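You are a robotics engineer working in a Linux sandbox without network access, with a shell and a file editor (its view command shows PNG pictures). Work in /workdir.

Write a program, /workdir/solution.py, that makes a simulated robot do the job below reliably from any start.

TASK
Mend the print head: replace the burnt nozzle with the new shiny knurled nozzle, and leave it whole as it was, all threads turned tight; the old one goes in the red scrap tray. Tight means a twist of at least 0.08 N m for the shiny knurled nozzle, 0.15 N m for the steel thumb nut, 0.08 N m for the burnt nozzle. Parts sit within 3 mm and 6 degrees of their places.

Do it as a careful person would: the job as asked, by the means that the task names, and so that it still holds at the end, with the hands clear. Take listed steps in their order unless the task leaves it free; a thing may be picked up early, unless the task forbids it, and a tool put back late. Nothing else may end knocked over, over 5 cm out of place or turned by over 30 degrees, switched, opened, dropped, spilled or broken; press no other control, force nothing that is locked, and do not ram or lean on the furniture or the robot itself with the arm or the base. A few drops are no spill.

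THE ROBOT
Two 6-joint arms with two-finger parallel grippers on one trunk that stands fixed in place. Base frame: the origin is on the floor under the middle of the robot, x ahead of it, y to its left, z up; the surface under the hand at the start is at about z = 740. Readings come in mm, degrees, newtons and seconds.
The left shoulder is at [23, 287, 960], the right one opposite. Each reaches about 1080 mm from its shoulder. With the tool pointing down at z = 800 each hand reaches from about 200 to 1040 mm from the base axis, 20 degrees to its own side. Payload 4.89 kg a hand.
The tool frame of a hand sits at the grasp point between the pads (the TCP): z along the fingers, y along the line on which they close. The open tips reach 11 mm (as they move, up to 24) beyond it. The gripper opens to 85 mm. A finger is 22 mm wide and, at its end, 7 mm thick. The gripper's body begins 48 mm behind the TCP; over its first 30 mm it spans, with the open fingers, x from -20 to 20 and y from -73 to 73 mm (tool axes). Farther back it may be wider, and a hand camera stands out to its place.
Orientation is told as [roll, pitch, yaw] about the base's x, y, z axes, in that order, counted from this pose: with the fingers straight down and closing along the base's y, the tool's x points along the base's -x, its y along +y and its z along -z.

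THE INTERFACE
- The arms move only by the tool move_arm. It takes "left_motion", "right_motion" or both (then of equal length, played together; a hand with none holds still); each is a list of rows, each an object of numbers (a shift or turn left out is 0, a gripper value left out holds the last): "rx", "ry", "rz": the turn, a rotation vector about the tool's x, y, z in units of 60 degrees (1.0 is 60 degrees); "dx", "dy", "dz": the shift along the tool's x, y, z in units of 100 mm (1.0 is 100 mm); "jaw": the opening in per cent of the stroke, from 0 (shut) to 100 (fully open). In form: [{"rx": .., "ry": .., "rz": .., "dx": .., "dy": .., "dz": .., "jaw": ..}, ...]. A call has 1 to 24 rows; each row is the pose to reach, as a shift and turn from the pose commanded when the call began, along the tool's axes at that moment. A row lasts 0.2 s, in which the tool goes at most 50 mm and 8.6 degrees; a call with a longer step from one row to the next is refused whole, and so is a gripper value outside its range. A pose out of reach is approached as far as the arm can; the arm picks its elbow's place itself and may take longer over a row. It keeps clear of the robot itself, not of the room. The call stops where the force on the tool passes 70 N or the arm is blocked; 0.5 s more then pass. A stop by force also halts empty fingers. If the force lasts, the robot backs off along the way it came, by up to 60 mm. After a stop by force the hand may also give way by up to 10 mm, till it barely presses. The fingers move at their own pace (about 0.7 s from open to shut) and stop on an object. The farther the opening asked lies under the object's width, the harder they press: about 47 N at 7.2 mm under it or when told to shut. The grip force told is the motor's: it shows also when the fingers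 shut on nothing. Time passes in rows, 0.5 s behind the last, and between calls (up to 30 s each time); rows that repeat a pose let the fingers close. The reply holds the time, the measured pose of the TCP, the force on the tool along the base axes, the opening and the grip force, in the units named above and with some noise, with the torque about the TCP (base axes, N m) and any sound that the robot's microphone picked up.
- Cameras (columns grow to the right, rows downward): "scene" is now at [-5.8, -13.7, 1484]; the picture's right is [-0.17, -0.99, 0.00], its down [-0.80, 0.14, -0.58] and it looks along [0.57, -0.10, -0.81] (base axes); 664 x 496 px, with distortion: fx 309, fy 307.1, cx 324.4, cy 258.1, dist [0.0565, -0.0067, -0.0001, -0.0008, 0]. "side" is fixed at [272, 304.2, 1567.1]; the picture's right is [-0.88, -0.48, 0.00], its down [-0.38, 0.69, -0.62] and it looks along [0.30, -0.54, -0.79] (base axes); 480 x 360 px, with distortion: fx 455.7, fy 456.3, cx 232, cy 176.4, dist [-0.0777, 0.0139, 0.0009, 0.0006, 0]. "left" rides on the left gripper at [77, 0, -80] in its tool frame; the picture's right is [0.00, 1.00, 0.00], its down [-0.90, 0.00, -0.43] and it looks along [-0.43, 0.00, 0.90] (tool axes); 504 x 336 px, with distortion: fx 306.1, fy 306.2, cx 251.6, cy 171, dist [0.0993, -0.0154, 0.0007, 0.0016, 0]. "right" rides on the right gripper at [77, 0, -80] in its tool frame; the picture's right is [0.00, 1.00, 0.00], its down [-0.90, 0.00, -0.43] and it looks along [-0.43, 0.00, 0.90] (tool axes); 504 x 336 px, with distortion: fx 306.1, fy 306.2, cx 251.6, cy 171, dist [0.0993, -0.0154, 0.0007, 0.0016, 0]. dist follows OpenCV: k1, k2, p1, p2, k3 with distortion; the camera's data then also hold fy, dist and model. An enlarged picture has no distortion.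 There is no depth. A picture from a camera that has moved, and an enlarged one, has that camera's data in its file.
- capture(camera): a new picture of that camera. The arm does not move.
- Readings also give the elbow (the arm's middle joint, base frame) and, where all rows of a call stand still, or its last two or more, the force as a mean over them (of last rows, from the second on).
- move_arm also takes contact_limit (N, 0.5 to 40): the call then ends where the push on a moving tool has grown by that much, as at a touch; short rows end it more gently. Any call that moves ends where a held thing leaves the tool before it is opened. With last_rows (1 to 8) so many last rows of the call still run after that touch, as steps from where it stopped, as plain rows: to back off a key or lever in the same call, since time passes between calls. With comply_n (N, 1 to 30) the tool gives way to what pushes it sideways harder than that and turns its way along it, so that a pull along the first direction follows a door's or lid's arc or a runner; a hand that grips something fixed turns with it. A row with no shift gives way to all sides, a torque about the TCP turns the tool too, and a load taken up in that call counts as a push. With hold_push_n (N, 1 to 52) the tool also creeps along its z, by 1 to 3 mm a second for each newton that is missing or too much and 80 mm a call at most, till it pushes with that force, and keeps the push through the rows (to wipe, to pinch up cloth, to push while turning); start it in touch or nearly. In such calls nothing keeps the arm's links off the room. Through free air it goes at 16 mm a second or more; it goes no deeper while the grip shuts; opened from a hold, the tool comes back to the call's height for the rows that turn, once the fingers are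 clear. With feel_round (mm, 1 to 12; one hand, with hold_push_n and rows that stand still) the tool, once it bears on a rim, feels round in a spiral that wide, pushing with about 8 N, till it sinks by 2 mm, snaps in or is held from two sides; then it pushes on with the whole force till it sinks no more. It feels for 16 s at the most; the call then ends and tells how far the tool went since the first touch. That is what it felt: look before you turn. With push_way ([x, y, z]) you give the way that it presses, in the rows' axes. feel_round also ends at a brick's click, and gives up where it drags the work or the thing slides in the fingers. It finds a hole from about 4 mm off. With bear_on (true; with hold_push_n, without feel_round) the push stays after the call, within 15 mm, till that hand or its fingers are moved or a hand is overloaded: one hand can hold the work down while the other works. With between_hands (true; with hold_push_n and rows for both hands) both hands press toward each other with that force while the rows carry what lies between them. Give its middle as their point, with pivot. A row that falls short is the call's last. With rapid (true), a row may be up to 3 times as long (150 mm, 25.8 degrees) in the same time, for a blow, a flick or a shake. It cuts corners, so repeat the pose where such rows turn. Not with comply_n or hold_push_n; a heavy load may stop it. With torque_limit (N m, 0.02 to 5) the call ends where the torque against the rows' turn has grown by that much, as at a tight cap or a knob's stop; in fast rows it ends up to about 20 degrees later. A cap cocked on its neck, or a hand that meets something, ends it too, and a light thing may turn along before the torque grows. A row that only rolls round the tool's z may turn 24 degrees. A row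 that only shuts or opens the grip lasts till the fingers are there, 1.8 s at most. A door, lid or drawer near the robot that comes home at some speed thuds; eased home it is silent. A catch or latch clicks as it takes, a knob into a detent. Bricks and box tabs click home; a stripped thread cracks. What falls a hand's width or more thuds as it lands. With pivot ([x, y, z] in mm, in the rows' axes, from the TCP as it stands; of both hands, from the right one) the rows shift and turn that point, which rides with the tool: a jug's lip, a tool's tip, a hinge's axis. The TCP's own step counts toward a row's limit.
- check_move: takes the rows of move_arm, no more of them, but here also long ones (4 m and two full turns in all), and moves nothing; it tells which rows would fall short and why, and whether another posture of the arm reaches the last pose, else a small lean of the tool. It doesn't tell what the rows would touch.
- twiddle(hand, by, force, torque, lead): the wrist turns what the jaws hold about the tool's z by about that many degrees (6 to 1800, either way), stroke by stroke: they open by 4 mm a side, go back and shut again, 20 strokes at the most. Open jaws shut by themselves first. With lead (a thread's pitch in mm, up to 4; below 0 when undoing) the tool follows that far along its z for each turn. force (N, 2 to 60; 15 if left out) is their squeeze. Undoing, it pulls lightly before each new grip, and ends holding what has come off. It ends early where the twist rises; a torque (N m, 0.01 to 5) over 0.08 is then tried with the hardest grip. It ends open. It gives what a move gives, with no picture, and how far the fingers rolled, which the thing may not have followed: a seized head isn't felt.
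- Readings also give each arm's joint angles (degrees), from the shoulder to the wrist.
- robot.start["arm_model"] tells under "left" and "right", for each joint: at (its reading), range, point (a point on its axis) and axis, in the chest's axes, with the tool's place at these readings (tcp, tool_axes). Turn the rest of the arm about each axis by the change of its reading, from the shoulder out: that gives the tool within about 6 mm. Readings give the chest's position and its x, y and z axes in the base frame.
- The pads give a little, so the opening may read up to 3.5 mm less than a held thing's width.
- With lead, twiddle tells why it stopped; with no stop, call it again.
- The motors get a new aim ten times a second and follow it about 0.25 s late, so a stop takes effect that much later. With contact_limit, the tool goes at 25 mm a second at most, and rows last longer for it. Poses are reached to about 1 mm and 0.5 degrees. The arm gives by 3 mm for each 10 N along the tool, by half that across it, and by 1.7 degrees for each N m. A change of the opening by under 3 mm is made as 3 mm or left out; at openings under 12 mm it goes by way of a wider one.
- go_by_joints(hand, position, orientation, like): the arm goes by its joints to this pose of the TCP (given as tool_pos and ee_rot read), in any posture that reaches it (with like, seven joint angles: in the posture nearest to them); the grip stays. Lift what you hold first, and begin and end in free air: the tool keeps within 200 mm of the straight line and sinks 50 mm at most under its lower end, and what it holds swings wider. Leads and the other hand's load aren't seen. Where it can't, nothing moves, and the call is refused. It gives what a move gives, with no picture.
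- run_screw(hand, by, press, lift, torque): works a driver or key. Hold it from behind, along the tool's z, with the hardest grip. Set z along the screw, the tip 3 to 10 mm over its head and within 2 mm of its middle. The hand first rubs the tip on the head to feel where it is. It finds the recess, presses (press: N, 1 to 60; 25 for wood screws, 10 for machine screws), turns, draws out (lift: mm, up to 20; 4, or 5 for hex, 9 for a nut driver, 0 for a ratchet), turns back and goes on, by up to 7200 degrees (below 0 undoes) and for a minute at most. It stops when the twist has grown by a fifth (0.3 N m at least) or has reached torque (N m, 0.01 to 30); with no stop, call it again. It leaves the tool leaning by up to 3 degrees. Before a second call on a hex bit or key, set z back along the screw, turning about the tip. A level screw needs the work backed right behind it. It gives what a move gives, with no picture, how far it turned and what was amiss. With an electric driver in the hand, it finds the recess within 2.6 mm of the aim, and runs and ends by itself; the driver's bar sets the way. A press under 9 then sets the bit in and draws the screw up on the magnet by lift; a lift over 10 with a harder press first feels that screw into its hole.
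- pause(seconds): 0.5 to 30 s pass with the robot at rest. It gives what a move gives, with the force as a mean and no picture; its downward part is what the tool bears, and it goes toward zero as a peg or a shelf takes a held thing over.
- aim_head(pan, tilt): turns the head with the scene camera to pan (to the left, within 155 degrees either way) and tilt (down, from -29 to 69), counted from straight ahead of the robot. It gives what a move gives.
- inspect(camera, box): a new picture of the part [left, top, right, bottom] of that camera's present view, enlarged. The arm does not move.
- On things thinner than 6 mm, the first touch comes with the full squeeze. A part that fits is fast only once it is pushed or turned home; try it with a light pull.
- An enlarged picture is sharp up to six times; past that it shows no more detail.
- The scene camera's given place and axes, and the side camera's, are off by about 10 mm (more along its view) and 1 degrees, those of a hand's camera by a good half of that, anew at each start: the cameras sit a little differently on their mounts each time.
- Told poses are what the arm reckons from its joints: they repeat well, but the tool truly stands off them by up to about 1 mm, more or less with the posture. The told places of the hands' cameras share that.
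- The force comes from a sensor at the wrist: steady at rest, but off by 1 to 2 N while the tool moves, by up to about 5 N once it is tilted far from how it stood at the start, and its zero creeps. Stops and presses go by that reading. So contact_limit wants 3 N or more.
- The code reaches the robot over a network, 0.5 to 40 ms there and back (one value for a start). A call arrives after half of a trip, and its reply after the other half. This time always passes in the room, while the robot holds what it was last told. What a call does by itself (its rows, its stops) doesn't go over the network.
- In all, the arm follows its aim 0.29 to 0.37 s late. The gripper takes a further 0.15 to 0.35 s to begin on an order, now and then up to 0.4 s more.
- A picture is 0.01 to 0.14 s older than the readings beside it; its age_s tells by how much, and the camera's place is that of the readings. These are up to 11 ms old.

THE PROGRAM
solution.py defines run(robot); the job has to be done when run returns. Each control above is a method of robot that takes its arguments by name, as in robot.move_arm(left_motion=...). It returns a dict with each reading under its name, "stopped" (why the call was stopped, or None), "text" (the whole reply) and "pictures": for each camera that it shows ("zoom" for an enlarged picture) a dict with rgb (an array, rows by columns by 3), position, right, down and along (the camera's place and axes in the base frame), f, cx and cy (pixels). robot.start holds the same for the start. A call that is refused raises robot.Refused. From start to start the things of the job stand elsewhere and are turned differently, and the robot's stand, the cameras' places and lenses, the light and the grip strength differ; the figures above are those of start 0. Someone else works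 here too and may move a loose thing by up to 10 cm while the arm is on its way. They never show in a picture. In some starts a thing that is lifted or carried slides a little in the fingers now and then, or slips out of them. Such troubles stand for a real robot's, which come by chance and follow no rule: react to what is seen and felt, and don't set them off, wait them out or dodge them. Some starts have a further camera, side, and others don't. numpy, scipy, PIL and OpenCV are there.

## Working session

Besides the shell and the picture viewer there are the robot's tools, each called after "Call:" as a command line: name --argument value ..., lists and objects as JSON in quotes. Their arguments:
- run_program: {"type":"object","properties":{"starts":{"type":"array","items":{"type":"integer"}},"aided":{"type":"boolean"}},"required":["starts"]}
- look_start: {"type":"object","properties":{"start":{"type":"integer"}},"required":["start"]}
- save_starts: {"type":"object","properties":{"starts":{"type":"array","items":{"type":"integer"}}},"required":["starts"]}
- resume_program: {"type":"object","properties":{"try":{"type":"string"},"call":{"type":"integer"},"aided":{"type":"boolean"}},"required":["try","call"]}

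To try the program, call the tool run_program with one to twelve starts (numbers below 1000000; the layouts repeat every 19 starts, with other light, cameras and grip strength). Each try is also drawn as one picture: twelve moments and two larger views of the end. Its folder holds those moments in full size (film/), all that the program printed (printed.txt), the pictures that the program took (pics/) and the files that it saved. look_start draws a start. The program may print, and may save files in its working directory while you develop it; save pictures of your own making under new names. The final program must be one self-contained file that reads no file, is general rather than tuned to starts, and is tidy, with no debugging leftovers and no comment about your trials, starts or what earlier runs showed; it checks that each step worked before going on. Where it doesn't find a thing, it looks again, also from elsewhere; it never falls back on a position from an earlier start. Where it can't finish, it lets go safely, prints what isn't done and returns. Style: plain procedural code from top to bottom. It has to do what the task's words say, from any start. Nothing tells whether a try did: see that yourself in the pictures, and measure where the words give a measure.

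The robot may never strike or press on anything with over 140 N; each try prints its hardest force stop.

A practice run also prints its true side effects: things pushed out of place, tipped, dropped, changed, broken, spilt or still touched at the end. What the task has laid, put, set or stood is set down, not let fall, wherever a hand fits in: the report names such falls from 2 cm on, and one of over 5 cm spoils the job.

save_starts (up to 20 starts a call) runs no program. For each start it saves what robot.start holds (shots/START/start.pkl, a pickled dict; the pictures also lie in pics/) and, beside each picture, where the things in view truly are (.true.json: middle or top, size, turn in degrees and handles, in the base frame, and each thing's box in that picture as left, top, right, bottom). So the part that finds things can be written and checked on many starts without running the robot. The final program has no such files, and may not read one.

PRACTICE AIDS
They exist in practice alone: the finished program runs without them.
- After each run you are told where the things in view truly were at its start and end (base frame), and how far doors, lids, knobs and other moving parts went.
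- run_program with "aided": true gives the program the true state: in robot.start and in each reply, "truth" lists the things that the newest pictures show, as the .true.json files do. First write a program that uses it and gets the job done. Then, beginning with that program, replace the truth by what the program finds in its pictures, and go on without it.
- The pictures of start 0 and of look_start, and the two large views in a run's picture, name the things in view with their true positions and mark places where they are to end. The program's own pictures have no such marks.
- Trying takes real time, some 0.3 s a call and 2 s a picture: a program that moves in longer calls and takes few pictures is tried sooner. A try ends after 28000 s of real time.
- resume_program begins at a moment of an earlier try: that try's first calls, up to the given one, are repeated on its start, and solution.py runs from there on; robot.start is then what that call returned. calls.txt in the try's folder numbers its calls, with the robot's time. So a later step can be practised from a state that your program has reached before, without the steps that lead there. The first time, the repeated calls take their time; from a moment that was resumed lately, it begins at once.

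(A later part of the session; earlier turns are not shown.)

```bash
cd /workdir && sed -n 940,1350p solution.py
```

```text
# ---------------------------------------------------------------- taking and setting down
# S.part is the part in the hand and S.held its pose in the hand frame; both are None while the hand is empty.
# S.tried holds the hand's angles in the attempts at the present grip or landing.

def holding():
    return jaw_width() > 6 and S.now['left_finger_force'] > 2.5


def close_on(part):
    """Shut the jaws and check that it is the part that lies between them; the sock gives in their grip."""
    jaws(0)
    if not holding() or not -(16 if part is SOCK else 3) < jaw_width() - part.width < 4.5:
        raise Trouble(f'the jaws shut to {jaw_width():.0f} mm, not on the {part.name}')


def check_hold():
    """See how the part lies in the hand. Tells whether it could be made out; the soft sock is taken on trust."""
    part, (place, frame) = S.part, S.held
    if not holding():
        raise Trouble(f'the {part.name} has slipped out')
    if part is SOCK:
        return True
    middle, radius = bounds(part, S.held)
    picture = {**close_up(tcp() + hand_frame() @ middle, radius + 4), **S.mount}
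    quality, pose = refine([picture], part, S.held, [1.5, 0.5, 1, 1, 3, 3 if part is DUCT else 1])
    turns = [turned([0, 0, yaw]) @ turned([0, pitch, 0]) for pitch in range(-30, 31, 6)
             for yaw in (range(-9, 10, 3) if part is DUCT else [0])]
    start = search(picture, part, [(place, turn @ frame) for turn in turns], 7)[1]
    other_quality, other = refine([picture], part, start, [2, 0.5, 2, 2, 4, 3])
    if other_quality > quality + 0.06:
        quality, pose = other_quality, other
    if quality < 0.25:
        return False
    # One picture tells little about distance, so a shift is put down to a slide the way the part's weight pulls.
    ray, level = pose[0] - camera_of(picture)[0], hand_frame()[2, ::-1] * [1, 0, -1]
    slide = pose[0] - place - ray * ((pose[0] - place) @ level) / (ray @ level)
    S.held = place + slide * (np.linalg.norm(slide) > 1.2), pose[1]
    return True


def reach_for_seated(part):
    """Bring the open jaws around a part that stands on its seat."""
    place = np.r_[seat_of(part)[0][:2], part.pose[0][2]] - hold_from_above(part)
    travel(place, heading(part.pose[1][:, 0]) if part is DUCT else middle_yaw(place), jaw=part.opening)
    move(place + 20 * UP)
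    if move(place, step=4, contact_limit=8):
        raise Trouble(f'the fingers did not pass around the {part.name}')


def unscrew(part):
    """Turn a part off its thread, with the fingers sinking around it as it rises. Tells how far they have sunk."""
    start, sunk = S.aim, 0.
    for _ in range(6):
        if 'come off' in twist(by=-1800, force=20, lead=-1):
            return sunk
        back = np.clip(S.aim[2] - start[2], 0, 4.5 - sunk)
        move(np.r_[start[:2], S.aim[2] - back], S.angles * [1, 0, 0])
        sunk += back
    raise Trouble(f'the {part.name} has not come off its thread')


def pull_off(part):
    """Unscrew or pull a part from its seat and lift it clear."""
    reach_for_seated(part)
    hold = hold_from_above(part, unscrew(part) if part.tight else 0)
    close_on(part)
    S.part, S.held = part, (hold, np.eye(3))
    clear = np.r_[S.aim[:2], seat_of(part)[0][2] + part.rise + 5 - hold[2]]
    if move(clear, step=4, **({} if part is SOCK else {'contact_limit': 25})):
        release()
        raise Trouble(f'the {part.name} still holds fast')


def pick_up(part):
    """Take a loose part, after a last look from just over it."""
    _, hand, angles, (hold, held), _ = first_in_reach(grips(part, part.pose, heights(part)))
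    S.tried.append(angles)
    frame = framed(*angles)
    back = (min(bounds(part, part.pose)[1], 20) + 16) * frame[:, 2]
    if not approach(hand + back, angles, part.opening):
        raise Trouble(f'something is in the way to the {part.name}')
    if not still_there(part):
        raise Trouble(f'the {part.name} is no longer where it was')
    hand = part.pose[0] - frame @ hold
    move(hand + back)
    if move(hand, step=4, contact_limit=6) and np.linalg.norm(tcp() - hand) > 2:
        raise Trouble(f'the fingers did not pass around the {part.name}')
    hold = (part.pose[0] - tcp()) @ frame * [1, 0, 1]
    close_on(part)
    if jaw_width() > part.width + 1.2:  # it has not turned square
        held = frame.T @ part.pose[1]
    S.part, S.held, S.tried = part, (hold, held), []
    move(S.aim + 10 * UP, step=5)
    move(S.aim + 25 * frame[:, 2])


def free_height(start, goal):
    """How high the upright hand, however it is turned, has to be to take the held part from one place to another."""
    distance = room_around(footprint(np.array([start, goal])))
    underside = np.interp(distance, [32, 39, 46, 57, 78, 113], [-24, -5, 4, 13, 32, 58], right=np.inf)
    radius = np.linalg.norm(np.vstack(S.part.solids), axis=1).max()
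    underside[distance < radius + 16] = min(S.held[0][2] - radius, -24)
    return min((heights(S.part).clip(25) - underside).max() + 6, SAFE)


def carry(place, yaw, lowest=0):
    """Take the held part over a place, no higher than need be, and turn it at the lower end of its way."""
    here, there = free_height(S.aim, S.aim), max(free_height(place, place), lowest)
    between = max(free_height(S.aim, place), there)
    start, before = station(S.aim, S.angles[0], 0)[0], [S.angles[0], 0, 0]
    goal, after = station(place, yaw, 0)
    midway = after if here < there else before
    for spot, angles in ((np.r_[S.aim[:2], max(S.aim[2], S.table + here)], S.angles),
                         (start + here * UP, before), (start + here * UP, midway), (start + between * UP, midway),
                         (goal + between * UP, midway), (goal + there * UP, midway), (goal + there * UP, after)):
        if np.linalg.norm(np.r_[spot - S.aim, angles - S.angles]) > 3:
            move(spot, angles, step=25)


def release():
    """Open the jaws from the part and draw them back along the fingers."""
    frame = hand_frame()
    S.part.pose = tcp() + frame @ S.held[0], frame @ S.held[1]
    jaws(S.part.opening + 3)
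    S.part, S.held, S.tried = None, None, []
    move(S.aim + 30 * frame[:, 2])


def set_down(options):
    """Lower the held part in the best of these ways till it is felt to land, and let go of it."""
    for _ in range(4):
        _, hand, angles = first_in_reach([(each[0] - 60 * times_tried(each[2], 40), *each[1:]) for each in options])
        S.tried.append(angles)
        carry(hand, angles[0], hand[2] + 35 - S.table)
        if come_down(hand + 30 * UP, angles):
            move(np.r_[hand[:2], S.table], step=1.5, contact_limit=4)
        if tcp()[2] < hand[2] + 12:
            break
    release()


def set_aside():
    carry(S.aim, S.angles[0])
    check_hold()
    set_down(list(landings(S.part, landing_lean(S.part, S.held[1]))))


def topple_duct():
    """Tip a duct that lies on its side onto its foot, with a brisk push against its upper rim."""
    place, frame = DUCT.pose
    push = way(heading(-frame[:, 2]))
    start = place - 32 * push + (13 + tip_reach(0)) * UP
    if approach(start + 15 * UP, (heading(push) + 90, 0, 0), 0) and not move(start, step=3, contact_limit=6):
        move(start + 46 * push, step=48)


def push_clear(part):
    """Push a part that is hemmed in toward more room, with the shut fingers, but not out toward the table's edge."""
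    (place, frame), height = part.pose, heights(part)
    room, points, body, options = room_around(height), obstacles(height, place), np.vstack(part.solids) @ frame.T, []
    for angle in range(0, 360, 20):
        push = way(angle)
        behind = (body[np.abs(body @ way(angle + 90)) < 16] @ -push).max() + 3
        if behind > 30 or apart(place + 30 * push, HEAD.pose[0]) > max(apart(place, HEAD.pose[0]) + 5, 125):
            continue
        gain = np.mean([min(room.flat[apart(cells(), place + far * push).argmin()], 25) for far in (15, 30)])
        gain += min(max(grip[4] for grip in grips(part, (place + 30 * push, frame), height, [0])), 8)
        for turn, lean, level in itertools.product((0, 90, 180, 270), (0, -20, 20), (3, 8)):
            angles = (wrist_yaw(angle + turn, place), 0, lean)
            tips = np.r_[place[:2], S.table + level + abs(lean) / 5] - (behind + (8 if turn % 180 else 12)) * push
            hand = tips + tip_reach(0) * framed(*angles)[:, 2]
            gap = min(clearance(points, hand + far * push, angles, 0) for far in (0, 15, 30))
            effort = 0.1 * abs(lean) + 0.3 * level + 50 * (abs(angles[0] - middle_yaw(place)) > 165)
            options.append((gain + 10 * min(gap, 1.5) - effort, hand, angles, push))
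    _, hand, angles, push = first_in_reach(options)
    if approach(hand + 35 * UP, angles, 0) and not move(hand, step=3, contact_limit=5):
        move(hand + 33 * push, step=3, contact_limit=6)
        move(S.aim - 3 * push)


def hemmed_in(part):
    return max(grips(part, part.pose, heights(part)), key=lambda grip: grip[0])[4] < 0


def take(part):
    """Get hold of a part where it was last seen, after making it lie so that the fingers can pass around it."""
    if on_seat(part, part.pose):
        return pull_off(part)
    if hemmed_in(part):
        survey(part.pose[0])
    for _ in range(3):
        if part is DUCT and 50 < tilt_of(part.pose[1]) < 130:
            topple_duct()
        elif hemmed_in(part):
            push_clear(part)
        else:
            break
        locate(part)
    pick_up(part)


# ---------------------------------------------------------------- the steps of the job

def on_head(pose):
    return pose[0][2] > S.table + 50


def take_off(part):
    """Take a part off the head and set it on the table."""
    if not S.failures or on_head(locate(part)):
        take(part)
        set_aside()
        if on_head(locate(part)):
            raise Trouble(f'the {part.name} is still on the head')


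def in_tray(pose):
    place, frame = TRAY.pose
    return (np.abs((pose[0] - place) @ frame) < [38, 33, 20]).all()


def scrap(part):
    """Put a part in the scrap tray, unless it is seen to lie there."""
    if S.failures or not on_head(part.pose):
        locate(part)
    locate(TRAY)
    if in_tray(part.pose):
        return
    take(part)
    travel(TRAY.pose[0], S.angles[0])
    if not still_there(TRAY):
        locate(TRAY)
    check_hold()
    floor, lean = TRAY.pose[0] - 8 * UP, landing_lean(part, S.held[1])
    points = obstacles(heights(part), floor)
    options = [landing(part, floor, (yaw, 0, lean + more), points)
               for more in (0, -30, 30) for yaw in range(0, 360, 15)]
    set_down([(score - abs(angles[2] - lean), hand, angles) for score, hand, angles, _ in options])
    if not in_tray(locate(part)):
        raise Trouble(f'the {part.name} is not in the tray')


def fetch(part):
    """Take a part in a grip that will do to put it on the head, turning or moving it on the table as needed."""
    for _ in range(4):
        take(part)
        if fits(part, S.held[1]):
            return
        set_aside()
        locate(part)
    raise Trouble(f'no good grip on the {part.name} was found')


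def lower_onto_seat(part):
    """Line the held part up over its seat, lower it till it rests there and let go of it."""
    seat, seat_frame = seat_of(part)
    yaw = heading(seat_frame[:, 0]) if part in (DUCT, NUT) else middle_yaw(seat)
    if tilt_of(S.held[1]) > 45:  # it lies across the fingers, so the hand has to lie level
        carry(seat + 70 * way(yaw + 85), yaw + 85, SAFE)
        check_hold()
        move(S.aim, S.angles + [0, 0, 90])
        move(np.r_[(seat - framed(*S.angles) @ S.held[0])[:2], S.aim[2]])
    else:
        carry(seat, yaw)
    move(seat + (part.rise + 8) * UP - framed(*S.angles) @ S.held[0])
    for nudge in (0, 1, -1):
        if not (check_hold() and fits(part, S.held[1])):
            raise Trouble(f'the {part.name} has slid in the fingers')
        angles = S.angles * [1, 0, 0] + [0, 0, -pitch_of(S.held[1]) if part in (NEW, DUCT) else 0]
        if part is DUCT:
            angles[0] = near(yaw + nudge - heading(S.held[1][:, 0]), angles[0])
        home = seat - framed(*angles) @ S.held[0]
        move(home + (part.rise + 4) * UP, angles)
        move(home - 3 * UP, step=2, contact_limit=15 if part is SOCK else 5)
        if tcp()[2] - home[2] > part.loose and part.tight:
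            down = (-UP @ hand_frame() @ TOOL).tolist()
            act('move_arm', left_motion=[{}] * 3, hold_push_n=8, feel_round=4, push_way=down)
            take_bearings()
        if tcp()[2] - home[2] <= part.loose:
            return release()
        move(home + (part.rise + 8) * UP, step=5)
    raise Trouble(f'the {part.name} does not go onto its seat')


def tighten(part):
    """Screw a part down, then prove its twist with the wrist's sensor."""
    reach_for_seated(part)
    if not any(twist(by=1800, force=15, lead=1, torque=1.5 * part.tight) for _ in range(5)):
        raise Trouble(f'the {part.name} does not draw tight')
    move(seat_of(part)[0] - hold_from_above(part), (S.angles[0], 0, 0), step=2)
    close_on(part)
    slack, twists = S.now['left_moment'][2], [0]
    while max(twists) < 1.5 * part.tight and len(twists) < 9:
        move(S.aim, S.angles - [3, 0, 0])
        twists.append(S.now['left_moment'][2] - slack)
    jaws(part.opening)
    if max(twists) < 1.2 * part.tight:
        raise Trouble(f'the {part.name} bore only {max(twists):.2f} N m')


def press_sock():
    """Press the sock home with the finger tips on either side of the nozzle's tip."""
    home = seat_of(SOCK)[0] + (13.3 + tip_reach(10)) * UP
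    travel(home, S.angles[0], jaw=10)
    move(np.r_[home[:2], SOCK.pose[0][2] + 13.3 + tip_reach(10) + 6])
    move(home - 15 * UP, step=1, contact_limit=38)
    if 'snap' not in S.now['text']:
        act('move_arm', left_motion=[{}] * 8, hold_push_n=50)
        take_bearings()
    move(home + 20 * UP, jaw=20)


def at_home(part, pose):
    seat, frame = seat_of(part)
    aligned = part is not DUCT or abs(near(heading(pose[1][:, 0]) - heading(frame[:, 0]), 0)) < 4
    upright = part.tight or tilt_of(pose[1]) < 5
    down = abs(pose[0][2] - seat[2]) < (4 if part is DUCT else 2.2)
    return on_seat(part, pose) and aligned and upright and down


def put_on(part):
    """Put a part on the head and make it fast."""
    if not at_home(part, locate(part)):
        fetch(part)
        lower_onto_seat(part)
    if part.tight:
        tighten(part)
    if part is SOCK:
        press_sock()
    part.pose = seat_of(part)
    if not at_home(part, locate(part)):
        raise Trouble(f'the {part.name} does not sit home')


def fallen_pose(part):
    """Where a part that has slipped out most likely is: back on its seat, or on the table under the hand."""
    place = tcp() + hand_frame() @ S.held[0]
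    if apart(place, seat_of(part)[0]) < 10:
        return seat_of(part)
    roll, lean, level = part.rests[0]
    return np.r_[place[:2], S.table + level], framed(0, roll, lean)


def let_go():
    """Set down whatever is in the hand and rise clear. Tells whether that worked."""
    for _ in range(4):
        try:
            if S.part and holding():
                set_aside()
            elif S.part:
                S.part.pose = fallen_pose(S.part)
                S.part = S.held = None
            if holding():
                jaws(min(jaw_width() + 10, 85))
            if tcp()[2] < S.table + 100:
                move(S.aim + 30 * hand_frame()[:, 2], contact_limit=15)
            travel(S.aim, S.angles[0], 220)
            return True
        except (Trouble, S.robot.Refused) as trouble:
            print(f'While letting go: {trouble}.')
    return False


def park_right_arm():
    frame = Rotation.from_euler('xyz', S.now['right_ee_rot'], degrees=True).as_matrix() @ TOOL
    shift = (np.array([400., -560., 1100.]) - S.now['right_tool_pos']) @ frame / 100
    act('move_arm', right_motion=[dict(zip(('dx', 'dy', 'dz'), (shift * i / 20).tolist())) for i in range(1, 21)])


def get_ready(robot):
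    """Forget all, note how the hand's camera is mounted, and put the right arm out of the way."""
    vars(S).update(robot=robot, now=robot.start, table=740., mount_error=np.zeros(6), first_bare=None,
                   part=None, held=None, tried=[], failures=0, aim=np.zeros(3), angles=np.zeros(3))
    for thing in PARTS + [TRAY, HEAD]:
        thing.pose = None
    take_bearings()
    S.camera = act('capture', camera='left')['pictures']['left']
    S.mount = {key: np.array(S.camera[key]) @ hand_frame() for key in ('right', 'down', 'along')}
    S.mount['position'] = (S.camera['position'] - tcp()) @ hand_frame()
    park_right_arm()


def run(robot):
    get_ready(robot)
    steps = [('find and measure the head', measure_head),
             ('find the new nozzle', locate, NEW),
             ('take off the thumb nut', take_off, NUT),
             ('take off the cooling duct', take_off, DUCT),
             ('take off the silicone sock', take_off, SOCK),
             ('put the burnt nozzle in the scrap tray', scrap, OLD),
             ('screw in the new nozzle', put_on, NEW),
             ('press on the silicone sock', put_on, SOCK),
             ('put on the cooling duct', put_on, DUCT),
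             ('screw on the thumb nut', put_on, NUT),
             ('see that the burnt nozzle lies in the scrap tray', scrap, OLD)]
    while steps and S.failures < 8:
        words, step, *part = steps[0]
        try:
            step(*part)
        except (Trouble, robot.Refused) as trouble:
            print(f'Could not {words}: {trouble}.')
            S.failures += 1
            if not let_go():
                break
        else:
            print(f'Done: {words}.')
            steps, S.failures = steps[1:], 0
    let_go()
    if steps:
        print('Not done: ' + '; '.join(words for words, *_ in steps) + '.')
```

Call:
run_program --starts '[200,201,202,203,204,205,206,207,208,209,210,211]'

```text
start 200: the program ran to its end; ended at 1219 s after 337 calls; force stops 0; side effects: none; picture: runs/043_start200/film.png
truly, at the start (base frame, mm): cooling duct middle [665.0, 91.0, 824.0], turned -90.0 degrees; shiny knurled nozzle middle [616.0, 207.0, 747.0], turned -2.0 degrees; silicone sock middle [665.0, 113.0, 831.0], turned -90.0 degrees; steel thumb nut middle [665.0, 59.0, 826.0], turned -90.0 degrees; burnt nozzle middle [665.0, 113.0, 831.0], turned -90.0 degrees; red scrap tray top [532.0, 123.0, 744.0], turned 75.0 degrees; sun gear middle [592.0, -130.0, 776.0], turned -90.0 degrees; planet gear middle [523.0, -95.0, 751.0], turned -90.0 degrees; planet gear middle [523.0, -170.0, 751.0], turned -79.0 degrees; hand crank middle [591.0, -227.0, 757.0], turned -94.0 degrees; planet gear middle [523.0, -245.0, 751.0], turned -68.0 degrees; nozzle stand middle [550.0, 5.0, 752.0], turned -90.0 degrees; ring gear middle [710.0, -140.0, 746.0], turned -90.0 degrees; scrap tray middle [532.0, 123.0, 752.0], turned 75.0 degrees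; gearbox base middle [705.0, -326.0, 769.0], turned -90.0 degrees; shaft cap middle [590.0, -400.0, 747.0], turned 90.0 degrees
truly, at the end (base frame, mm): cooling duct middle [665.0, 90.0, 824.0], turned -91.0 degrees; shiny knurled nozzle middle [665.0, 113.0, 831.0], turned 76.0 degrees; silicone sock middle [665.0, 113.0, 831.0], turned -90.0 degrees; steel thumb nut middle [665.0, 59.0, 826.0], turned -36.0 degrees; burnt nozzle middle [532.0, 123.0, 760.0], turned 75.0 degrees; red scrap tray top [532.0, 123.0, 744.0], turned 75.0 degrees; scrap tray middle [532.0, 123.0, 752.0], turned 75.0 degrees; nozzle stand middle [550.0, 5.0, 752.0], turned -90.0 degrees; planet gear middle [523.0, -95.0, 751.0], turned -90.0 degrees; sun gear middle [592.0, -130.0, 776.0], turned -90.0 degrees; planet gear middle [523.0, -170.0, 751.0], turned -79.0 degrees; skate bearing middle [520.0, -483.0, 755.0], turned -90.0 degrees; bearing stand middle [520.0, -510.0, 748.0], turned -90.0 degrees; ring gear middle [710.0, -140.0, 746.0], turned -90.0 degrees; skate bearing middle [520.0, -429.0, 755.0], turned -90.0 degrees; brass thumb nut middle [595.0, -525.0, 748.0], turned 90.0 degrees
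Done: find and measure the head.
Done: find the new nozzle.
Done: take off the thumb nut.
Done: take off the cooling duct.
Done: take off the silicone sock.
Done: put the burnt nozzle in the scrap tray.
Done: screw in the new nozzle.
Done: press on the silicone sock.
Done: put on the cooling duct.
Done: screw on the thumb nut.
Done: see that the burnt nozzle lies in the scrap tray.

start 201: the program ran to its end; ended at 1294 s after 364 calls; force stops 0; side effects: none; picture: runs/043_start201/film.png
truly, at the start (base frame, mm): cooling duct middle [665.0, -10.0, 824.0], turned -90.0 degrees; shiny knurled nozzle middle [750.0, -39.0, 747.0], turned -145.0 degrees; silicone sock middle [665.0, 13.0, 831.0], turned -90.0 degrees; steel thumb nut middle [665.0, -41.0, 826.0], turned -90.0 degrees; burnt nozzle middle [665.0, 13.0, 831.0], turned -90.0 degrees; red scrap tray top [549.0, 6.0, 744.0], turned -139.0 degrees; sun gear middle [592.0, -230.0, 776.0], turned -90.0 degrees; planet gear middle [523.0, -270.0, 751.0], turned -79.0 degrees; hand crank middle [590.0, -327.0, 757.0], turned -94.0 degrees; planet gear middle [523.0, -345.0, 751.0], turned -68.0 degrees; planet gear middle [523.0, -195.0, 751.0], turned -90.0 degrees; ring gear middle [710.0, -240.0, 746.0], turned -90.0 degrees; nozzle stand middle [550.0, -95.0, 752.0], turned -90.0 degrees; gearbox base middle [705.0, -426.0, 769.0], turned -90.0 degrees; shaft cap middle [590.0, -500.0, 747.0], turned 90.0 degrees; skate bearing middle [520.0, -529.0, 755.0], turned -90.0 degrees
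truly, at the end (base frame, mm): cooling duct middle [665.0, -10.0, 824.0], turned -90.0 degrees; shiny knurled nozzle middle [665.0, 13.0, 831.0], turned 18.0 degrees; silicone sock middle [665.0, 13.0, 831.0], turned -159.0 degrees; steel thumb nut middle [665.0, -41.0, 826.0], turned 8.0 degrees; burnt nozzle middle [549.0, 6.0, 761.0], turned 54.0 degrees; red scrap tray top [549.0, 6.0, 744.0], turned -139.0 degrees; scrap tray middle [549.0, 6.0, 752.0], turned -139.0 degrees; nozzle stand middle [550.0, -95.0, 752.0], turned -90.0 degrees; planet gear middle [523.0, -195.0, 751.0], turned -90.0 degrees; sun gear middle [592.0, -230.0, 776.0], turned -90.0 degrees; planet gear middle [523.0, -270.0, 751.0], turned -79.0 degrees; ring gear middle [710.0, -240.0, 746.0], turned -90.0 degrees; skate bearing middle [520.0, -583.0, 755.0], turned -90.0 degrees; skate bearing middle [520.0, -529.0, 755.0], turned -90.0 degrees; bearing stand middle [520.0, -610.0, 748.0], turned -90.0 degrees; print head leaflet middle [913.0, -69.0, 873.0], turned -86.0 degrees
Done: find and measure the head.
Done: find the new nozzle.
Done: take off the thumb nut.
Done: take off the cooling duct.
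Done: take off the silicone sock.
Done: put the burnt nozzle in the scrap tray.
Done: screw in the new nozzle.
Done: press on the silicone sock.
Done: put on the cooling duct.
Done: screw on the thumb nut.
Done: see that the burnt nozzle lies in the scrap tray.

start 202: the program ran to its end; ended at 1949 s after 624 calls; force stops 1, the hardest at 70 N; side effects: none; picture: runs/043_start202/film.png
truly, at the start (base frame, mm): cooling duct middle [515.0, 40.0, 824.0], turned -90.0 degrees; shiny knurled nozzle middle [422.0, 93.0, 747.0], turned -91.0 degrees; silicone sock middle [515.0, 63.0, 831.0], turned -90.0 degrees; steel thumb nut middle [515.0, 9.0, 826.0], turned -90.0 degrees; burnt nozzle middle [515.0, 63.0, 831.0], turned -90.0 degrees; red scrap tray top [613.0, -4.0, 744.0], turned 5.0 degrees; print head leaflet middle [779.0, -15.0, 873.0], turned -90.0 degrees; ring gear middle [560.0, -190.0, 746.0], turned -90.0 degrees; sun gear middle [442.0, -180.0, 776.0], turned -90.0 degrees; scrap tray middle [613.0, -4.0, 752.0], turned 5.0 degrees; hand crank middle [440.0, -277.0, 757.0], turned -94.0 degrees; planet gear middle [373.0, -145.0, 751.0], turned -90.0 degrees; nozzle stand middle [400.0, -45.0, 752.0], turned -90.0 degrees; planet gear middle [373.0, -220.0, 751.0], turned -79.0 degrees; gearbox base middle [555.0, -376.0, 769.0], turned -90.0 degrees; planet gear middle [373.0, -295.0, 751.0], turned -68.0 degrees
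truly, at the end (base frame, mm): cooling duct middle [515.0, 41.0, 824.0], turned -91.0 degrees; shiny knurled nozzle middle [515.0, 63.0, 831.0], turned 168.0 degrees; silicone sock middle [515.0, 63.0, 831.0], turned -108.0 degrees; steel thumb nut middle [515.0, 9.0, 826.0], turned -129.0 degrees; burnt nozzle middle [614.0, -3.0, 761.0], turned -48.0 degrees; red scrap tray top [613.0, -4.0, 744.0], turned 6.0 degrees; print head leaflet middle [779.0, -15.0, 873.0], turned -90.0 degrees; scrap tray middle [613.0, -4.0, 752.0], turned 6.0 degrees; ring gear middle [560.0, -190.0, 746.0], turned -90.0 degrees; nozzle stand middle [400.0, -45.0, 752.0], turned -90.0 degrees; sun gear middle [442.0, -180.0, 776.0], turned -90.0 degrees; skate bearing middle [370.0, -533.0, 755.0], turned -90.0 degrees; planet gear middle [373.0, -145.0, 751.0], turned -90.0 degrees; brass thumb nut middle [445.0, -575.0, 748.0], turned 90.0 degrees; skate bearing middle [370.0, -479.0, 755.0], turned -90.0 degrees; brass thumb nut middle [445.0, -515.0, 748.0], turned 90.0 degrees
Done: find and measure the head.
Done: find the new nozzle.
Done: take off the thumb nut.
Could not take off the cooling duct: stopped in row 2 (left hand): the held thing left the tool; the commanded pose is now the measured one.
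Done: take off the cooling duct.
Done: take off the silicone sock.
Done: put the burnt nozzle in the scrap tray.
Could not screw in the new nozzle: the new nozzle is no longer where it was.
Done: screw in the new nozzle.
Done: press on the silicone sock.
Could not put on the cooling duct: stopped in row 2 (left hand): the force on the tool passed its limit at 70 N (the readings are from after the stop); the commanded pose is now the measured one.
Done: put on the cooling duct.
Done: screw on the thumb nut.
Done: see that the burnt nozzle lies in the scrap tray.

start 203: the program ran to its end; ended at 1265 s after 351 calls; force stops 0; side effects: none; picture: runs/043_start203/film.png
truly, at the start (base frame, mm): cooling duct middle [515.0, 140.0, 824.0], turned -90.0 degrees; shiny knurled nozzle middle [570.0, 14.0, 747.0], turned 111.0 degrees; silicone sock middle [515.0, 163.0, 831.0], turned -90.0 degrees; steel thumb nut middle [515.0, 109.0, 826.0], turned -90.0 degrees; red scrap tray top [417.0, 147.0, 744.0], turned -152.0 degrees; ring gear middle [560.0, -90.0, 746.0], turned -90.0 degrees; sun gear middle [442.0, -80.0, 776.0], turned -90.0 degrees; print head leaflet middle [760.0, 83.0, 873.0], turned -91.0 degrees; gearbox base middle [555.0, -276.0, 769.0], turned -90.0 degrees; hand crank middle [440.0, -177.0, 757.0], turned -94.0 degrees; gearbox leaflet middle [779.0, -365.0, 873.0], turned -90.0 degrees; planet gear middle [373.0, -120.0, 751.0], turned -79.0 degrees; planet gear middle [373.0, -45.0, 751.0], turned -90.0 degrees; planet gear middle [373.0, -195.0, 751.0], turned -68.0 degrees; nozzle stand middle [400.0, 55.0, 752.0], turned -90.0 degrees; shaft cap middle [440.0, -350.0, 747.0], turned 90.0 degrees
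truly, at the end (base frame, mm): cooling duct middle [514.0, 141.0, 824.0], turned -89.0 degrees; shiny knurled nozzle middle [515.0, 163.0, 831.0], turned 131.0 degrees; silicone sock middle [515.0, 163.0, 831.0], turned -150.0 degrees; steel thumb nut middle [515.0, 109.0, 826.0], turned 10.0 degrees; burnt nozzle middle [418.0, 147.0, 761.0], turned -46.0 degrees; red scrap tray top [417.0, 147.0, 744.0], turned -152.0 degrees; scrap tray middle [417.0, 147.0, 752.0], turned -152.0 degrees; nozzle stand middle [400.0, 55.0, 752.0], turned -90.0 degrees; planet gear middle [373.0, -45.0, 751.0], turned -90.0 degrees; sun gear middle [442.0, -80.0, 776.0], turned -90.0 degrees; planet gear middle [373.0, -120.0, 751.0], turned -79.0 degrees; ring gear middle [560.0, -90.0, 746.0], turned -90.0 degrees; brass thumb nut middle [445.0, -475.0, 748.0], turned 90.0 degrees; print head leaflet middle [760.0, 83.0, 873.0], turned -91.0 degrees; skate bearing middle [370.0, -433.0, 755.0], turned -90.0 degrees; bearing stand middle [370.0, -460.0, 748.0], turned -90.0 degrees
Done: find and measure the head.
Done: find the new nozzle.
Done: take off the thumb nut.
Done: take off the cooling duct.
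Done: take off the silicone sock.
Done: put the burnt nozzle in the scrap tray.
Could not screw in the new nozzle: stopped in row 6 (left hand): the held thing left the tool; the commanded pose is now the measured one.
Done: screw in the new nozzle.
Done: press on the silicone sock.
Done: put on the cooling duct.
Done: screw on the thumb nut.
Done: see that the burnt nozzle lies in the scrap tray.

start 204: the program ran to its end; ended at 1272 s after 370 calls; force stops 0; side effects: none; picture: runs/043_start204/film.png
truly, at the start (base frame, mm): cooling duct middle [565.0, -10.0, 824.0], turned -90.0 degrees; shiny knurled nozzle middle [619.0, -122.0, 747.0], turned -40.0 degrees; silicone sock middle [565.0, 13.0, 831.0], turned -90.0 degrees; steel thumb nut middle [565.0, -41.0, 826.0], turned -90.0 degrees; burnt nozzle middle [565.0, 13.0, 831.0], turned -90.0 degrees; red scrap tray top [445.0, 80.0, 744.0], turned -90.0 degrees; ring gear middle [610.0, -240.0, 746.0], turned -90.0 degrees; print head leaflet middle [823.0, -72.0, 873.0], turned -86.0 degrees; sun gear middle [492.0, -230.0, 776.0], turned -90.0 degrees; hand crank middle [490.0, -327.0, 757.0], turned -94.0 degrees; gearbox base middle [605.0, -426.0, 769.0], turned -90.0 degrees; planet gear middle [423.0, -270.0, 751.0], turned -79.0 degrees; planet gear middle [423.0, -195.0, 751.0], turned -90.0 degrees; scrap tray middle [445.0, 80.0, 752.0], turned -90.0 degrees; nozzle stand middle [450.0, -95.0, 752.0], turned -90.0 degrees; planet gear middle [423.0, -345.0, 751.0], turned -68.0 degrees
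truly, at the end (base frame, mm): cooling duct middle [565.0, -10.0, 824.0], turned -90.0 degrees; shiny knurled nozzle middle [565.0, 13.0, 831.0], turned 64.0 degrees; silicone sock middle [565.0, 13.0, 831.0], turned -94.0 degrees; steel thumb nut middle [565.0, -41.0, 826.0], turned -142.0 degrees; burnt nozzle middle [446.0, 80.0, 761.0], turned -16.0 degrees; red scrap tray top [445.0, 80.0, 744.0], turned -90.0 degrees; scrap tray middle [445.0, 80.0, 752.0], turned -90.0 degrees; nozzle stand middle [450.0, -95.0, 752.0], turned -90.0 degrees; skate bearing middle [420.0, -583.0, 755.0], turned -90.0 degrees; skate bearing middle [420.0, -529.0, 755.0], turned -90.0 degrees; planet gear middle [423.0, -195.0, 751.0], turned -90.0 degrees; bearing stand middle [420.0, -610.0, 748.0], turned -90.0 degrees; brass thumb nut middle [495.0, -565.0, 748.0], turned 90.0 degrees; brass thumb nut middle [495.0, -625.0, 748.0], turned 90.0 degrees; sun gear middle [492.0, -230.0, 776.0], turned -90.0 degrees; shaft cap middle [490.0, -500.0, 747.0], turned 90.0 degrees
Done: find and measure the head.
Done: find the new nozzle.
Done: take off the thumb nut.
Done: take off the cooling duct.
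Done: take off the silicone sock.
Done: put the burnt nozzle in the scrap tray.
Done: screw in the new nozzle.
Could not press on the silicone sock: the silicone sock does not go onto its seat.
Done: press on the silicone sock.
Done: put on the cooling duct.
Done: screw on the thumb nut.
Done: see that the burnt nozzle lies in the scrap tray.

start 205: the program ran to its end; ended at 1210 s after 330 calls; force stops 0; side effects: none; picture: runs/043_start205/film.png
truly, at the start (base frame, mm): cooling duct middle [565.0, -10.0, 824.0], turned -90.0 degrees; shiny knurled nozzle middle [664.0, 5.0, 747.0], turned 112.0 degrees; silicone sock middle [565.0, 13.0, 831.0], turned -90.0 degrees; steel thumb nut middle [565.0, -41.0, 826.0], turned -90.0 degrees; burnt nozzle middle [565.0, 13.0, 831.0], turned -90.0 degrees; red scrap tray top [462.0, 48.0, 744.0], turned -132.0 degrees; sun gear middle [492.0, -230.0, 776.0], turned -90.0 degrees; planet gear middle [423.0, -195.0, 751.0], turned -90.0 degrees; planet gear middle [423.0, -270.0, 751.0], turned -79.0 degrees; ring gear middle [610.0, -240.0, 746.0], turned -90.0 degrees; hand crank middle [490.0, -327.0, 757.0], turned -94.0 degrees; nozzle stand middle [450.0, -95.0, 752.0], turned -90.0 degrees; planet gear middle [423.0, -345.0, 751.0], turned -68.0 degrees; gearbox base middle [605.0, -426.0, 769.0], turned -90.0 degrees; print head leaflet middle [825.0, -77.0, 873.0], turned -91.0 degrees; scrap tray middle [462.0, 48.0, 752.0], turned -132.0 degrees
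truly, at the end (base frame, mm): cooling duct middle [565.0, -9.0, 824.0], turned -90.0 degrees; shiny knurled nozzle middle [565.0, 13.0, 831.0], turned 59.0 degrees; silicone sock middle [565.0, 13.0, 831.0], turned -32.0 degrees; steel thumb nut middle [565.0, -41.0, 826.0], turned 37.0 degrees; burnt nozzle middle [461.0, 48.0, 761.0], turned 59.0 degrees; red scrap tray top [462.0, 48.0, 744.0], turned -132.0 degrees; scrap tray middle [462.0, 48.0, 752.0], turned -132.0 degrees; nozzle stand middle [450.0, -95.0, 752.0], turned -90.0 degrees; planet gear middle [423.0, -195.0, 751.0], turned -90.0 degrees; sun gear middle [492.0, -230.0, 776.0], turned -90.0 degrees; skate bearing middle [420.0, -583.0, 755.0], turned -90.0 degrees; skate bearing middle [420.0, -529.0, 755.0], turned -90.0 degrees; bearing stand middle [420.0, -610.0, 748.0], turned -90.0 degrees; brass thumb nut middle [495.0, -565.0, 748.0], turned 90.0 degrees; brass thumb nut middle [495.0, -625.0, 748.0], turned 90.0 degrees; shaft cap middle [490.0, -500.0, 747.0], turned 90.0 degrees
Done: find and measure the head.
Done: find the new nozzle.
Done: take off the thumb nut.
Done: take off the cooling duct.
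Done: take off the silicone sock.
Done: put the burnt nozzle in the scrap tray.
Done: screw in the new nozzle.
Done: press on the silicone sock.
Done: put on the cooling duct.
Done: screw on the thumb nut.
Done: see that the burnt nozzle lies in the scrap tray.

start 206: the program ran to its end; ended at 1239 s after 362 calls; force stops 0; side effects: none; picture: runs/043_start206/film.png
truly, at the start (base frame, mm): cooling duct middle [515.0, -9.0, 824.0], turned -90.0 degrees; shiny knurled nozzle middle [481.0, -113.0, 747.0], turned -7.0 degrees; silicone sock middle [515.0, 13.0, 831.0], turned -90.0 degrees; steel thumb nut middle [515.0, -41.0, 826.0], turned -90.0 degrees; burnt nozzle middle [515.0, 13.0, 831.0], turned -90.0 degrees; red scrap tray top [384.0, 21.0, 744.0], turned 5.0 degrees; ring gear middle [560.0, -240.0, 746.0], turned -90.0 degrees; gearbox base middle [555.0, -426.0, 769.0], turned -90.0 degrees; gearbox leaflet middle [779.0, -515.0, 873.0], turned -90.0 degrees; scrap tray middle [384.0, 21.0, 752.0], turned 5.0 degrees; sun gear middle [442.0, -230.0, 776.0], turned -90.0 degrees; hand crank middle [441.0, -327.0, 757.0], turned -94.0 degrees; planet gear middle [373.0, -345.0, 751.0], turned -68.0 degrees; planet gear middle [373.0, -270.0, 751.0], turned -79.0 degrees
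truly, at the end (base frame, mm): cooling duct middle [516.0, -9.0, 824.0], turned -91.0 degrees; shiny knurled nozzle middle [515.0, 13.0, 831.0], turned 56.0 degrees; silicone sock middle [515.0, 13.0, 831.0], turned -105.0 degrees; steel thumb nut middle [515.0, -41.0, 826.0], turned -106.0 degrees; burnt nozzle middle [383.0, 22.0, 761.0], turned -45.0 degrees; red scrap tray top [384.0, 21.0, 744.0], turned 5.0 degrees; scrap tray middle [384.0, 21.0, 752.0], turned 5.0 degrees; nozzle stand middle [400.0, -95.0, 752.0], turned -90.0 degrees; planet gear middle [373.0, -195.0, 751.0], turned -90.0 degrees; sun gear middle [442.0, -230.0, 776.0], turned -90.0 degrees; skate bearing middle [370.0, -583.0, 755.0], turned -90.0 degrees; skate bearing middle [370.0, -529.0, 755.0], turned -90.0 degrees; brass thumb nut middle [445.0, -565.0, 748.0], turned 90.0 degrees; brass thumb nut middle [445.0, -625.0, 748.0], turned 90.0 degrees; planet gear middle [373.0, -270.0, 751.0], turned -79.0 degrees; shaft cap middle [440.0, -500.0, 747.0], turned 90.0 degrees
Done: find and measure the head.
Done: find the new nozzle.
Done: take off the thumb nut.
Done: take off the cooling duct.
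Done: take off the silicone sock.
Done: put the burnt nozzle in the scrap tray.
Done: screw in the new nozzle.
Done: press on the silicone sock.
Done: put on the cooling duct.
Done: screw on the thumb nut.
Done: see that the burnt nozzle lies in the scrap tray.

start 207: the program ran to its end; ended at 1167 s after 332 calls; force stops 0; side effects: none; picture: runs/043_start207/film.png
truly, at the start (base frame, mm): cooling duct middle [665.0, -60.0, 824.0], turned -90.0 degrees; shiny knurled nozzle middle [557.0, -65.0, 747.0], turned -150.0 degrees; silicone sock middle [665.0, -37.0, 831.0], turned -90.0 degrees; steel thumb nut middle [665.0, -91.0, 826.0], turned -90.0 degrees; burnt nozzle middle [665.0, -37.0, 831.0], turned -90.0 degrees; red scrap tray top [758.0, -93.0, 744.0], turned 169.0 degrees; sun gear middle [592.0, -280.0, 776.0], turned -90.0 degrees; planet gear middle [523.0, -245.0, 751.0], turned -90.0 degrees; planet gear middle [523.0, -320.0, 751.0], turned -79.0 degrees; nozzle stand middle [550.0, -145.0, 752.0], turned -90.0 degrees; hand crank middle [590.0, -377.0, 757.0], turned -94.0 degrees; planet gear middle [523.0, -395.0, 751.0], turned -68.0 degrees; ring gear middle [710.0, -290.0, 746.0], turned -90.0 degrees; scrap tray middle [758.0, -93.0, 752.0], turned 169.0 degrees; gearbox base middle [705.0, -476.0, 769.0], turned -90.0 degrees; shaft cap middle [590.0, -550.0, 747.0], turned 90.0 degrees
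truly, at the end (base frame, mm): cooling duct middle [665.0, -60.0, 824.0], turned -90.0 degrees; shiny knurled nozzle middle [665.0, -37.0, 831.0], turned 60.0 degrees; silicone sock middle [665.0, -37.0, 831.0], turned -101.0 degrees; steel thumb nut middle [665.0, -91.0, 826.0], turned 32.0 degrees; burnt nozzle middle [758.0, -92.0, 761.0], turned -31.0 degrees; red scrap tray top [758.0, -93.0, 744.0], turned 169.0 degrees; scrap tray middle [758.0, -93.0, 752.0], turned 169.0 degrees; print head leaflet middle [929.0, -115.0, 873.0], turned -90.0 degrees; ring gear middle [710.0, -290.0, 746.0], turned -90.0 degrees; nozzle stand middle [550.0, -145.0, 752.0], turned -90.0 degrees; sun gear middle [592.0, -280.0, 776.0], turned -90.0 degrees; planet gear middle [523.0, -245.0, 751.0], turned -90.0 degrees; skate bearing middle [520.0, -579.0, 755.0], turned -90.0 degrees; skate bearing middle [520.0, -633.0, 755.0], turned -90.0 degrees; planet gear middle [523.0, -320.0, 751.0], turned -79.0 degrees; bearing stand middle [520.0, -660.0, 748.0], turned -90.0 degrees
Done: find and measure the head.
Done: find the new nozzle.
Done: take off the thumb nut.
Done: take off the cooling duct.
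Done: take off the silicone sock.
Done: put the burnt nozzle in the scrap tray.
Done: screw in the new nozzle.
Done: press on the silicone sock.
Done: put on the cooling duct.
Done: screw on the thumb nut.
Done: see that the burnt nozzle lies in the scrap tray.

start 208: the program ran to its end; ended at 1450 s after 441 calls; force stops 0; side effects: none; picture: runs/043_start208/film.png
truly, at the start (base frame, mm): cooling duct middle [465.0, -10.0, 824.0], turned -90.0 degrees; shiny knurled nozzle middle [411.0, 123.0, 747.0], turned 65.0 degrees; silicone sock middle [465.0, 13.0, 831.0], turned -90.0 degrees; steel thumb nut middle [465.0, -41.0, 826.0], turned -90.0 degrees; red scrap tray top [345.0, 80.0, 744.0], turned -90.0 degrees; print head leaflet middle [756.0, -73.0, 873.0], turned -87.0 degrees; ring gear middle [510.0, -240.0, 746.0], turned -90.0 degrees; sun gear middle [392.0, -230.0, 776.0], turned -90.0 degrees; hand crank middle [390.0, -327.0, 757.0], turned -94.0 degrees; gearbox base middle [505.0, -426.0, 769.0], turned -90.0 degrees
truly, at the end (base frame, mm): cooling duct middle [465.0, -10.0, 824.0], turned -90.0 degrees; shiny knurled nozzle middle [465.0, 13.0, 831.0], turned 76.0 degrees; silicone sock middle [465.0, 13.0, 831.0], turned -97.0 degrees; steel thumb nut middle [465.0, -41.0, 826.0], turned 39.0 degrees; burnt nozzle middle [342.0, 80.0, 760.0], turned -27.0 degrees; red scrap tray top [342.0, 79.0, 744.0], turned -88.0 degrees; scrap tray middle [342.0, 79.0, 752.0], turned -88.0 degrees; nozzle stand middle [350.0, -95.0, 752.0], turned -90.0 degrees; planet gear middle [323.0, -195.0, 751.0], turned -90.0 degrees; brass thumb nut middle [395.0, -565.0, 748.0], turned 90.0 degrees; skate bearing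 middle [320.0, -583.0, 755.0], turned -90.0 degrees; skate bearing middle [320.0, -529.0, 755.0], turned -90.0 degrees; brass thumb nut middle [395.0, -625.0, 748.0], turned 90.0 degrees; shaft cap middle [390.0, -500.0, 747.0], turned 90.0 degrees; bearing stand middle [320.0, -610.0, 748.0], turned -90.0 degrees; sun gear middle [392.0, -230.0, 776.0], turned -90.0 degrees
Done: find and measure the head.
Done: find the new nozzle.
Could not take off the thumb nut: stopped in row 12 (left hand): the held thing left the tool; the commanded pose is now the measured one.
Done: take off the thumb nut.
Done: take off the cooling duct.
Done: take off the silicone sock.
Done: put the burnt nozzle in the scrap tray.
Could not screw in the new nozzle: stopped in row 2 (left hand): the held thing left the tool; the commanded pose is now the measured one.
Done: screw in the new nozzle.
Done: press on the silicone sock.
Done: put on the cooling duct.
Done: screw on the thumb nut.
Done: see that the burnt nozzle lies in the scrap tray.

start 209: the program ran to its end; ended at 1377 s after 409 calls; force stops 0; side effects: none; picture: runs/043_start209/film.png
truly, at the start (base frame, mm): cooling duct middle [565.0, -60.0, 824.0], turned -90.0 degrees; shiny knurled nozzle middle [604.0, -88.0, 753.0], turned -50.0 degrees; silicone sock middle [565.0, -37.0, 831.0], turned -90.0 degrees; steel thumb nut middle [565.0, -91.0, 826.0], turned -90.0 degrees; burnt nozzle middle [565.0, -37.0, 831.0], turned -90.0 degrees; red scrap tray top [463.0, -44.0, 744.0], turned 38.0 degrees; gearbox leaflet middle [829.0, -565.0, 873.0], turned -90.0 degrees; gearbox base middle [605.0, -476.0, 769.0], turned -90.0 degrees; ring gear middle [610.0, -290.0, 746.0], turned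 -90.0 degrees; sun gear middle [492.0, -280.0, 776.0], turned -90.0 degrees; hand crank middle [490.0, -377.0, 757.0], turned -94.0 degrees; print head leaflet middle [817.0, -123.0, 873.0], turned -86.0 degrees; planet gear middle [423.0, -395.0, 751.0], turned -68.0 degrees; shaft cap middle [490.0, -550.0, 747.0], turned 90.0 degrees; scrap tray middle [463.0, -44.0, 752.0], turned 38.0 degrees; planet gear middle [423.0, -320.0, 751.0], turned -79.0 degrees
truly, at the end (base frame, mm): cooling duct middle [565.0, -59.0, 824.0], turned -90.0 degrees; shiny knurled nozzle middle [565.0, -37.0, 831.0], turned 135.0 degrees; silicone sock middle [565.0, -37.0, 831.0], turned -136.0 degrees; steel thumb nut middle [565.0, -91.0, 826.0], turned -165.0 degrees; burnt nozzle middle [462.0, -44.0, 761.0], turned 76.0 degrees; red scrap tray top [463.0, -44.0, 744.0], turned 38.0 degrees; scrap tray middle [463.0, -44.0, 752.0], turned 38.0 degrees; nozzle stand middle [450.0, -145.0, 752.0], turned -90.0 degrees; planet gear middle [423.0, -245.0, 751.0], turned -90.0 degrees; sun gear middle [492.0, -280.0, 776.0], turned -90.0 degrees; skate bearing middle [420.0, -579.0, 755.0], turned -90.0 degrees; planet gear middle [423.0, -320.0, 751.0], turned -79.0 degrees; skate bearing middle [420.0, -633.0, 755.0], turned -90.0 degrees; ring gear middle [610.0, -290.0, 746.0], turned -90.0 degrees; shaft cap middle [490.0, -550.0, 747.0], turned 90.0 degrees; brass thumb nut middle [495.0, -615.0, 748.0], turned 90.0 degrees
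Done: find and measure the head.
Done: find the new nozzle.
Done: take off the thumb nut.
Done: take off the cooling duct.
Done: take off the silicone sock.
Done: put the burnt nozzle in the scrap tray.
Done: screw in the new nozzle.
Done: press on the silicone sock.
Done: put on the cooling duct.
Done: screw on the thumb nut.
Done: see that the burnt nozzle lies in the scrap tray.

start 210: the program ran to its end; ended at 1798 s after 596 calls; force stops 0; side effects: none; picture: runs/043_start210/film.png
truly, at the start (base frame, mm): cooling duct middle [615.0, 91.0, 824.0], turned -90.0 degrees; shiny knurled nozzle middle [489.0, 79.0, 747.0], turned 51.0 degrees; silicone sock middle [615.0, 113.0, 831.0], turned -90.0 degrees; steel thumb nut middle [615.0, 59.0, 826.0], turned -90.0 degrees; burnt nozzle middle [615.0, 113.0, 831.0], turned -90.0 degrees; red scrap tray top [495.0, 180.0, 744.0], turned -90.0 degrees; sun gear middle [542.0, -130.0, 776.0], turned -90.0 degrees; planet gear middle [473.0, -95.0, 751.0], turned -90.0 degrees; nozzle stand middle [500.0, 5.0, 752.0], turned -90.0 degrees; planet gear middle [473.0, -170.0, 751.0], turned -79.0 degrees; ring gear middle [660.0, -140.0, 746.0], turned -90.0 degrees; hand crank middle [541.0, -227.0, 757.0], turned -94.0 degrees; scrap tray middle [495.0, 180.0, 752.0], turned -90.0 degrees; planet gear middle [473.0, -245.0, 751.0], turned -68.0 degrees; gearbox base middle [655.0, -326.0, 769.0], turned -90.0 degrees
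truly, at the end (base frame, mm): cooling duct middle [615.0, 91.0, 824.0], turned -90.0 degrees; shiny knurled nozzle middle [615.0, 113.0, 831.0], turned 70.0 degrees; silicone sock middle [615.0, 113.0, 831.0], turned -92.0 degrees; steel thumb nut middle [615.0, 59.0, 826.0], turned 108.0 degrees; burnt nozzle middle [496.0, 181.0, 761.0], turned -29.0 degrees; red scrap tray top [495.0, 180.0, 744.0], turned -90.0 degrees; scrap tray middle [495.0, 180.0, 752.0], turned -90.0 degrees; nozzle stand middle [500.0, 5.0, 752.0], turned -90.0 degrees; planet gear middle [473.0, -95.0, 751.0], turned -90.0 degrees; skate bearing middle [470.0, -483.0, 755.0], turned -90.0 degrees; bearing stand middle [470.0, -510.0, 748.0], turned -90.0 degrees; sun gear middle [542.0, -130.0, 776.0], turned -90.0 degrees; skate bearing middle [470.0, -429.0, 755.0], turned -90.0 degrees; brass thumb nut middle [545.0, -525.0, 748.0], turned 90.0 degrees; brass thumb nut middle [545.0, -465.0, 748.0], turned 90.0 degrees; planet gear middle [473.0, -170.0, 751.0], turned -79.0 degrees
Done: find and measure the head.
Done: find the new nozzle.
Done: take off the thumb nut.
Done: take off the cooling duct.
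Done: take off the silicone sock.
Done: put the burnt nozzle in the scrap tray.
Done: screw in the new nozzle.
Done: press on the silicone sock.
Could not put on the cooling duct: the cooling duct has slid in the fingers.
Could not put on the cooling duct: the cooling duct has slid in the fingers.
Could not put on the cooling duct: stopped in row 5 (left hand): the held thing left the tool; the commanded pose is now the measured one.
Done: put on the cooling duct.
Done: screw on the thumb nut.
Done: see that the burnt nozzle lies in the scrap tray.

start 211: the program ran to its end; ended at 1203 s after 333 calls; force stops 0; side effects: none; picture: runs/043_start211/film.png
truly, at the start (base frame, mm): cooling duct middle [665.0, -10.0, 824.0], turned -90.0 degrees; shiny knurled nozzle middle [757.0, -95.0, 747.0], turned -66.0 degrees; silicone sock middle [665.0, 13.0, 831.0], turned -90.0 degrees; steel thumb nut middle [665.0, -41.0, 826.0], turned -90.0 degrees; burnt nozzle middle [665.0, 13.0, 831.0], turned -90.0 degrees; red scrap tray top [548.0, 43.0, 744.0], turned -95.0 degrees; sun gear middle [592.0, -230.0, 776.0], turned -90.0 degrees; hand crank middle [590.0, -327.0, 757.0], turned -94.0 degrees; planet gear middle [523.0, -270.0, 751.0], turned -79.0 degrees; planet gear middle [523.0, -195.0, 751.0], turned -90.0 degrees; ring gear middle [710.0, -240.0, 746.0], turned -90.0 degrees; planet gear middle [523.0, -345.0, 751.0], turned -68.0 degrees; scrap tray middle [548.0, 43.0, 752.0], turned -95.0 degrees; nozzle stand middle [550.0, -95.0, 752.0], turned -90.0 degrees; gearbox base middle [705.0, -426.0, 769.0], turned -90.0 degrees; shaft cap middle [590.0, -500.0, 747.0], turned 90.0 degrees
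truly, at the end (base frame, mm): cooling duct middle [665.0, -10.0, 824.0], turned -90.0 degrees; shiny knurled nozzle middle [665.0, 13.0, 831.0], turned 61.0 degrees; silicone sock middle [665.0, 13.0, 831.0], turned 141.0 degrees; steel thumb nut middle [665.0, -41.0, 826.0], turned 146.0 degrees; burnt nozzle middle [547.0, 43.0, 761.0], turned -35.0 degrees; red scrap tray top [548.0, 43.0, 744.0], turned -95.0 degrees; scrap tray middle [548.0, 43.0, 752.0], turned -95.0 degrees; nozzle stand middle [550.0, -95.0, 752.0], turned -90.0 degrees; planet gear middle [523.0, -195.0, 751.0], turned -90.0 degrees; sun gear middle [592.0, -230.0, 776.0], turned -90.0 degrees; skate bearing middle [520.0, -583.0, 755.0], turned -90.0 degrees; skate bearing middle [520.0, -529.0, 755.0], turned -90.0 degrees; planet gear middle [523.0, -270.0, 751.0], turned -79.0 degrees; bearing stand middle [520.0, -610.0, 748.0], turned -90.0 degrees; ring gear middle [710.0, -240.0, 746.0], turned -90.0 degrees; brass thumb nut middle [595.0, -565.0, 748.0], turned 90.0 degrees
Done: find and measure the head.
Done: find the new nozzle.
Done: take off the thumb nut.
Done: take off the cooling duct.
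Done: take off the silicone sock.
Done: put the burnt nozzle in the scrap tray.
Done: screw in the new nozzle.
Done: press on the silicone sock.
Done: put on the cooling duct.
Done: screw on the thumb nut.
Done: see that the burnt nozzle lies in the scrap tray.
```

```bash
cd /workdir && cat p/[1-9]*.py | cmp - solution.py && echo "solution.py is the clean build" && ls runs/043_start202 && wc -l runs/043_start202/calls.txt && grep -n -i "70 N\|left the tool\|thud\|crack" runs/043_start*/calls.txt | cut -c1-260 | head -40
```

```text
solution.py is the clean build
calls.txt
film
film.png
pics
printed.txt
solution.py
624 runs/043_start202/calls.txt
```

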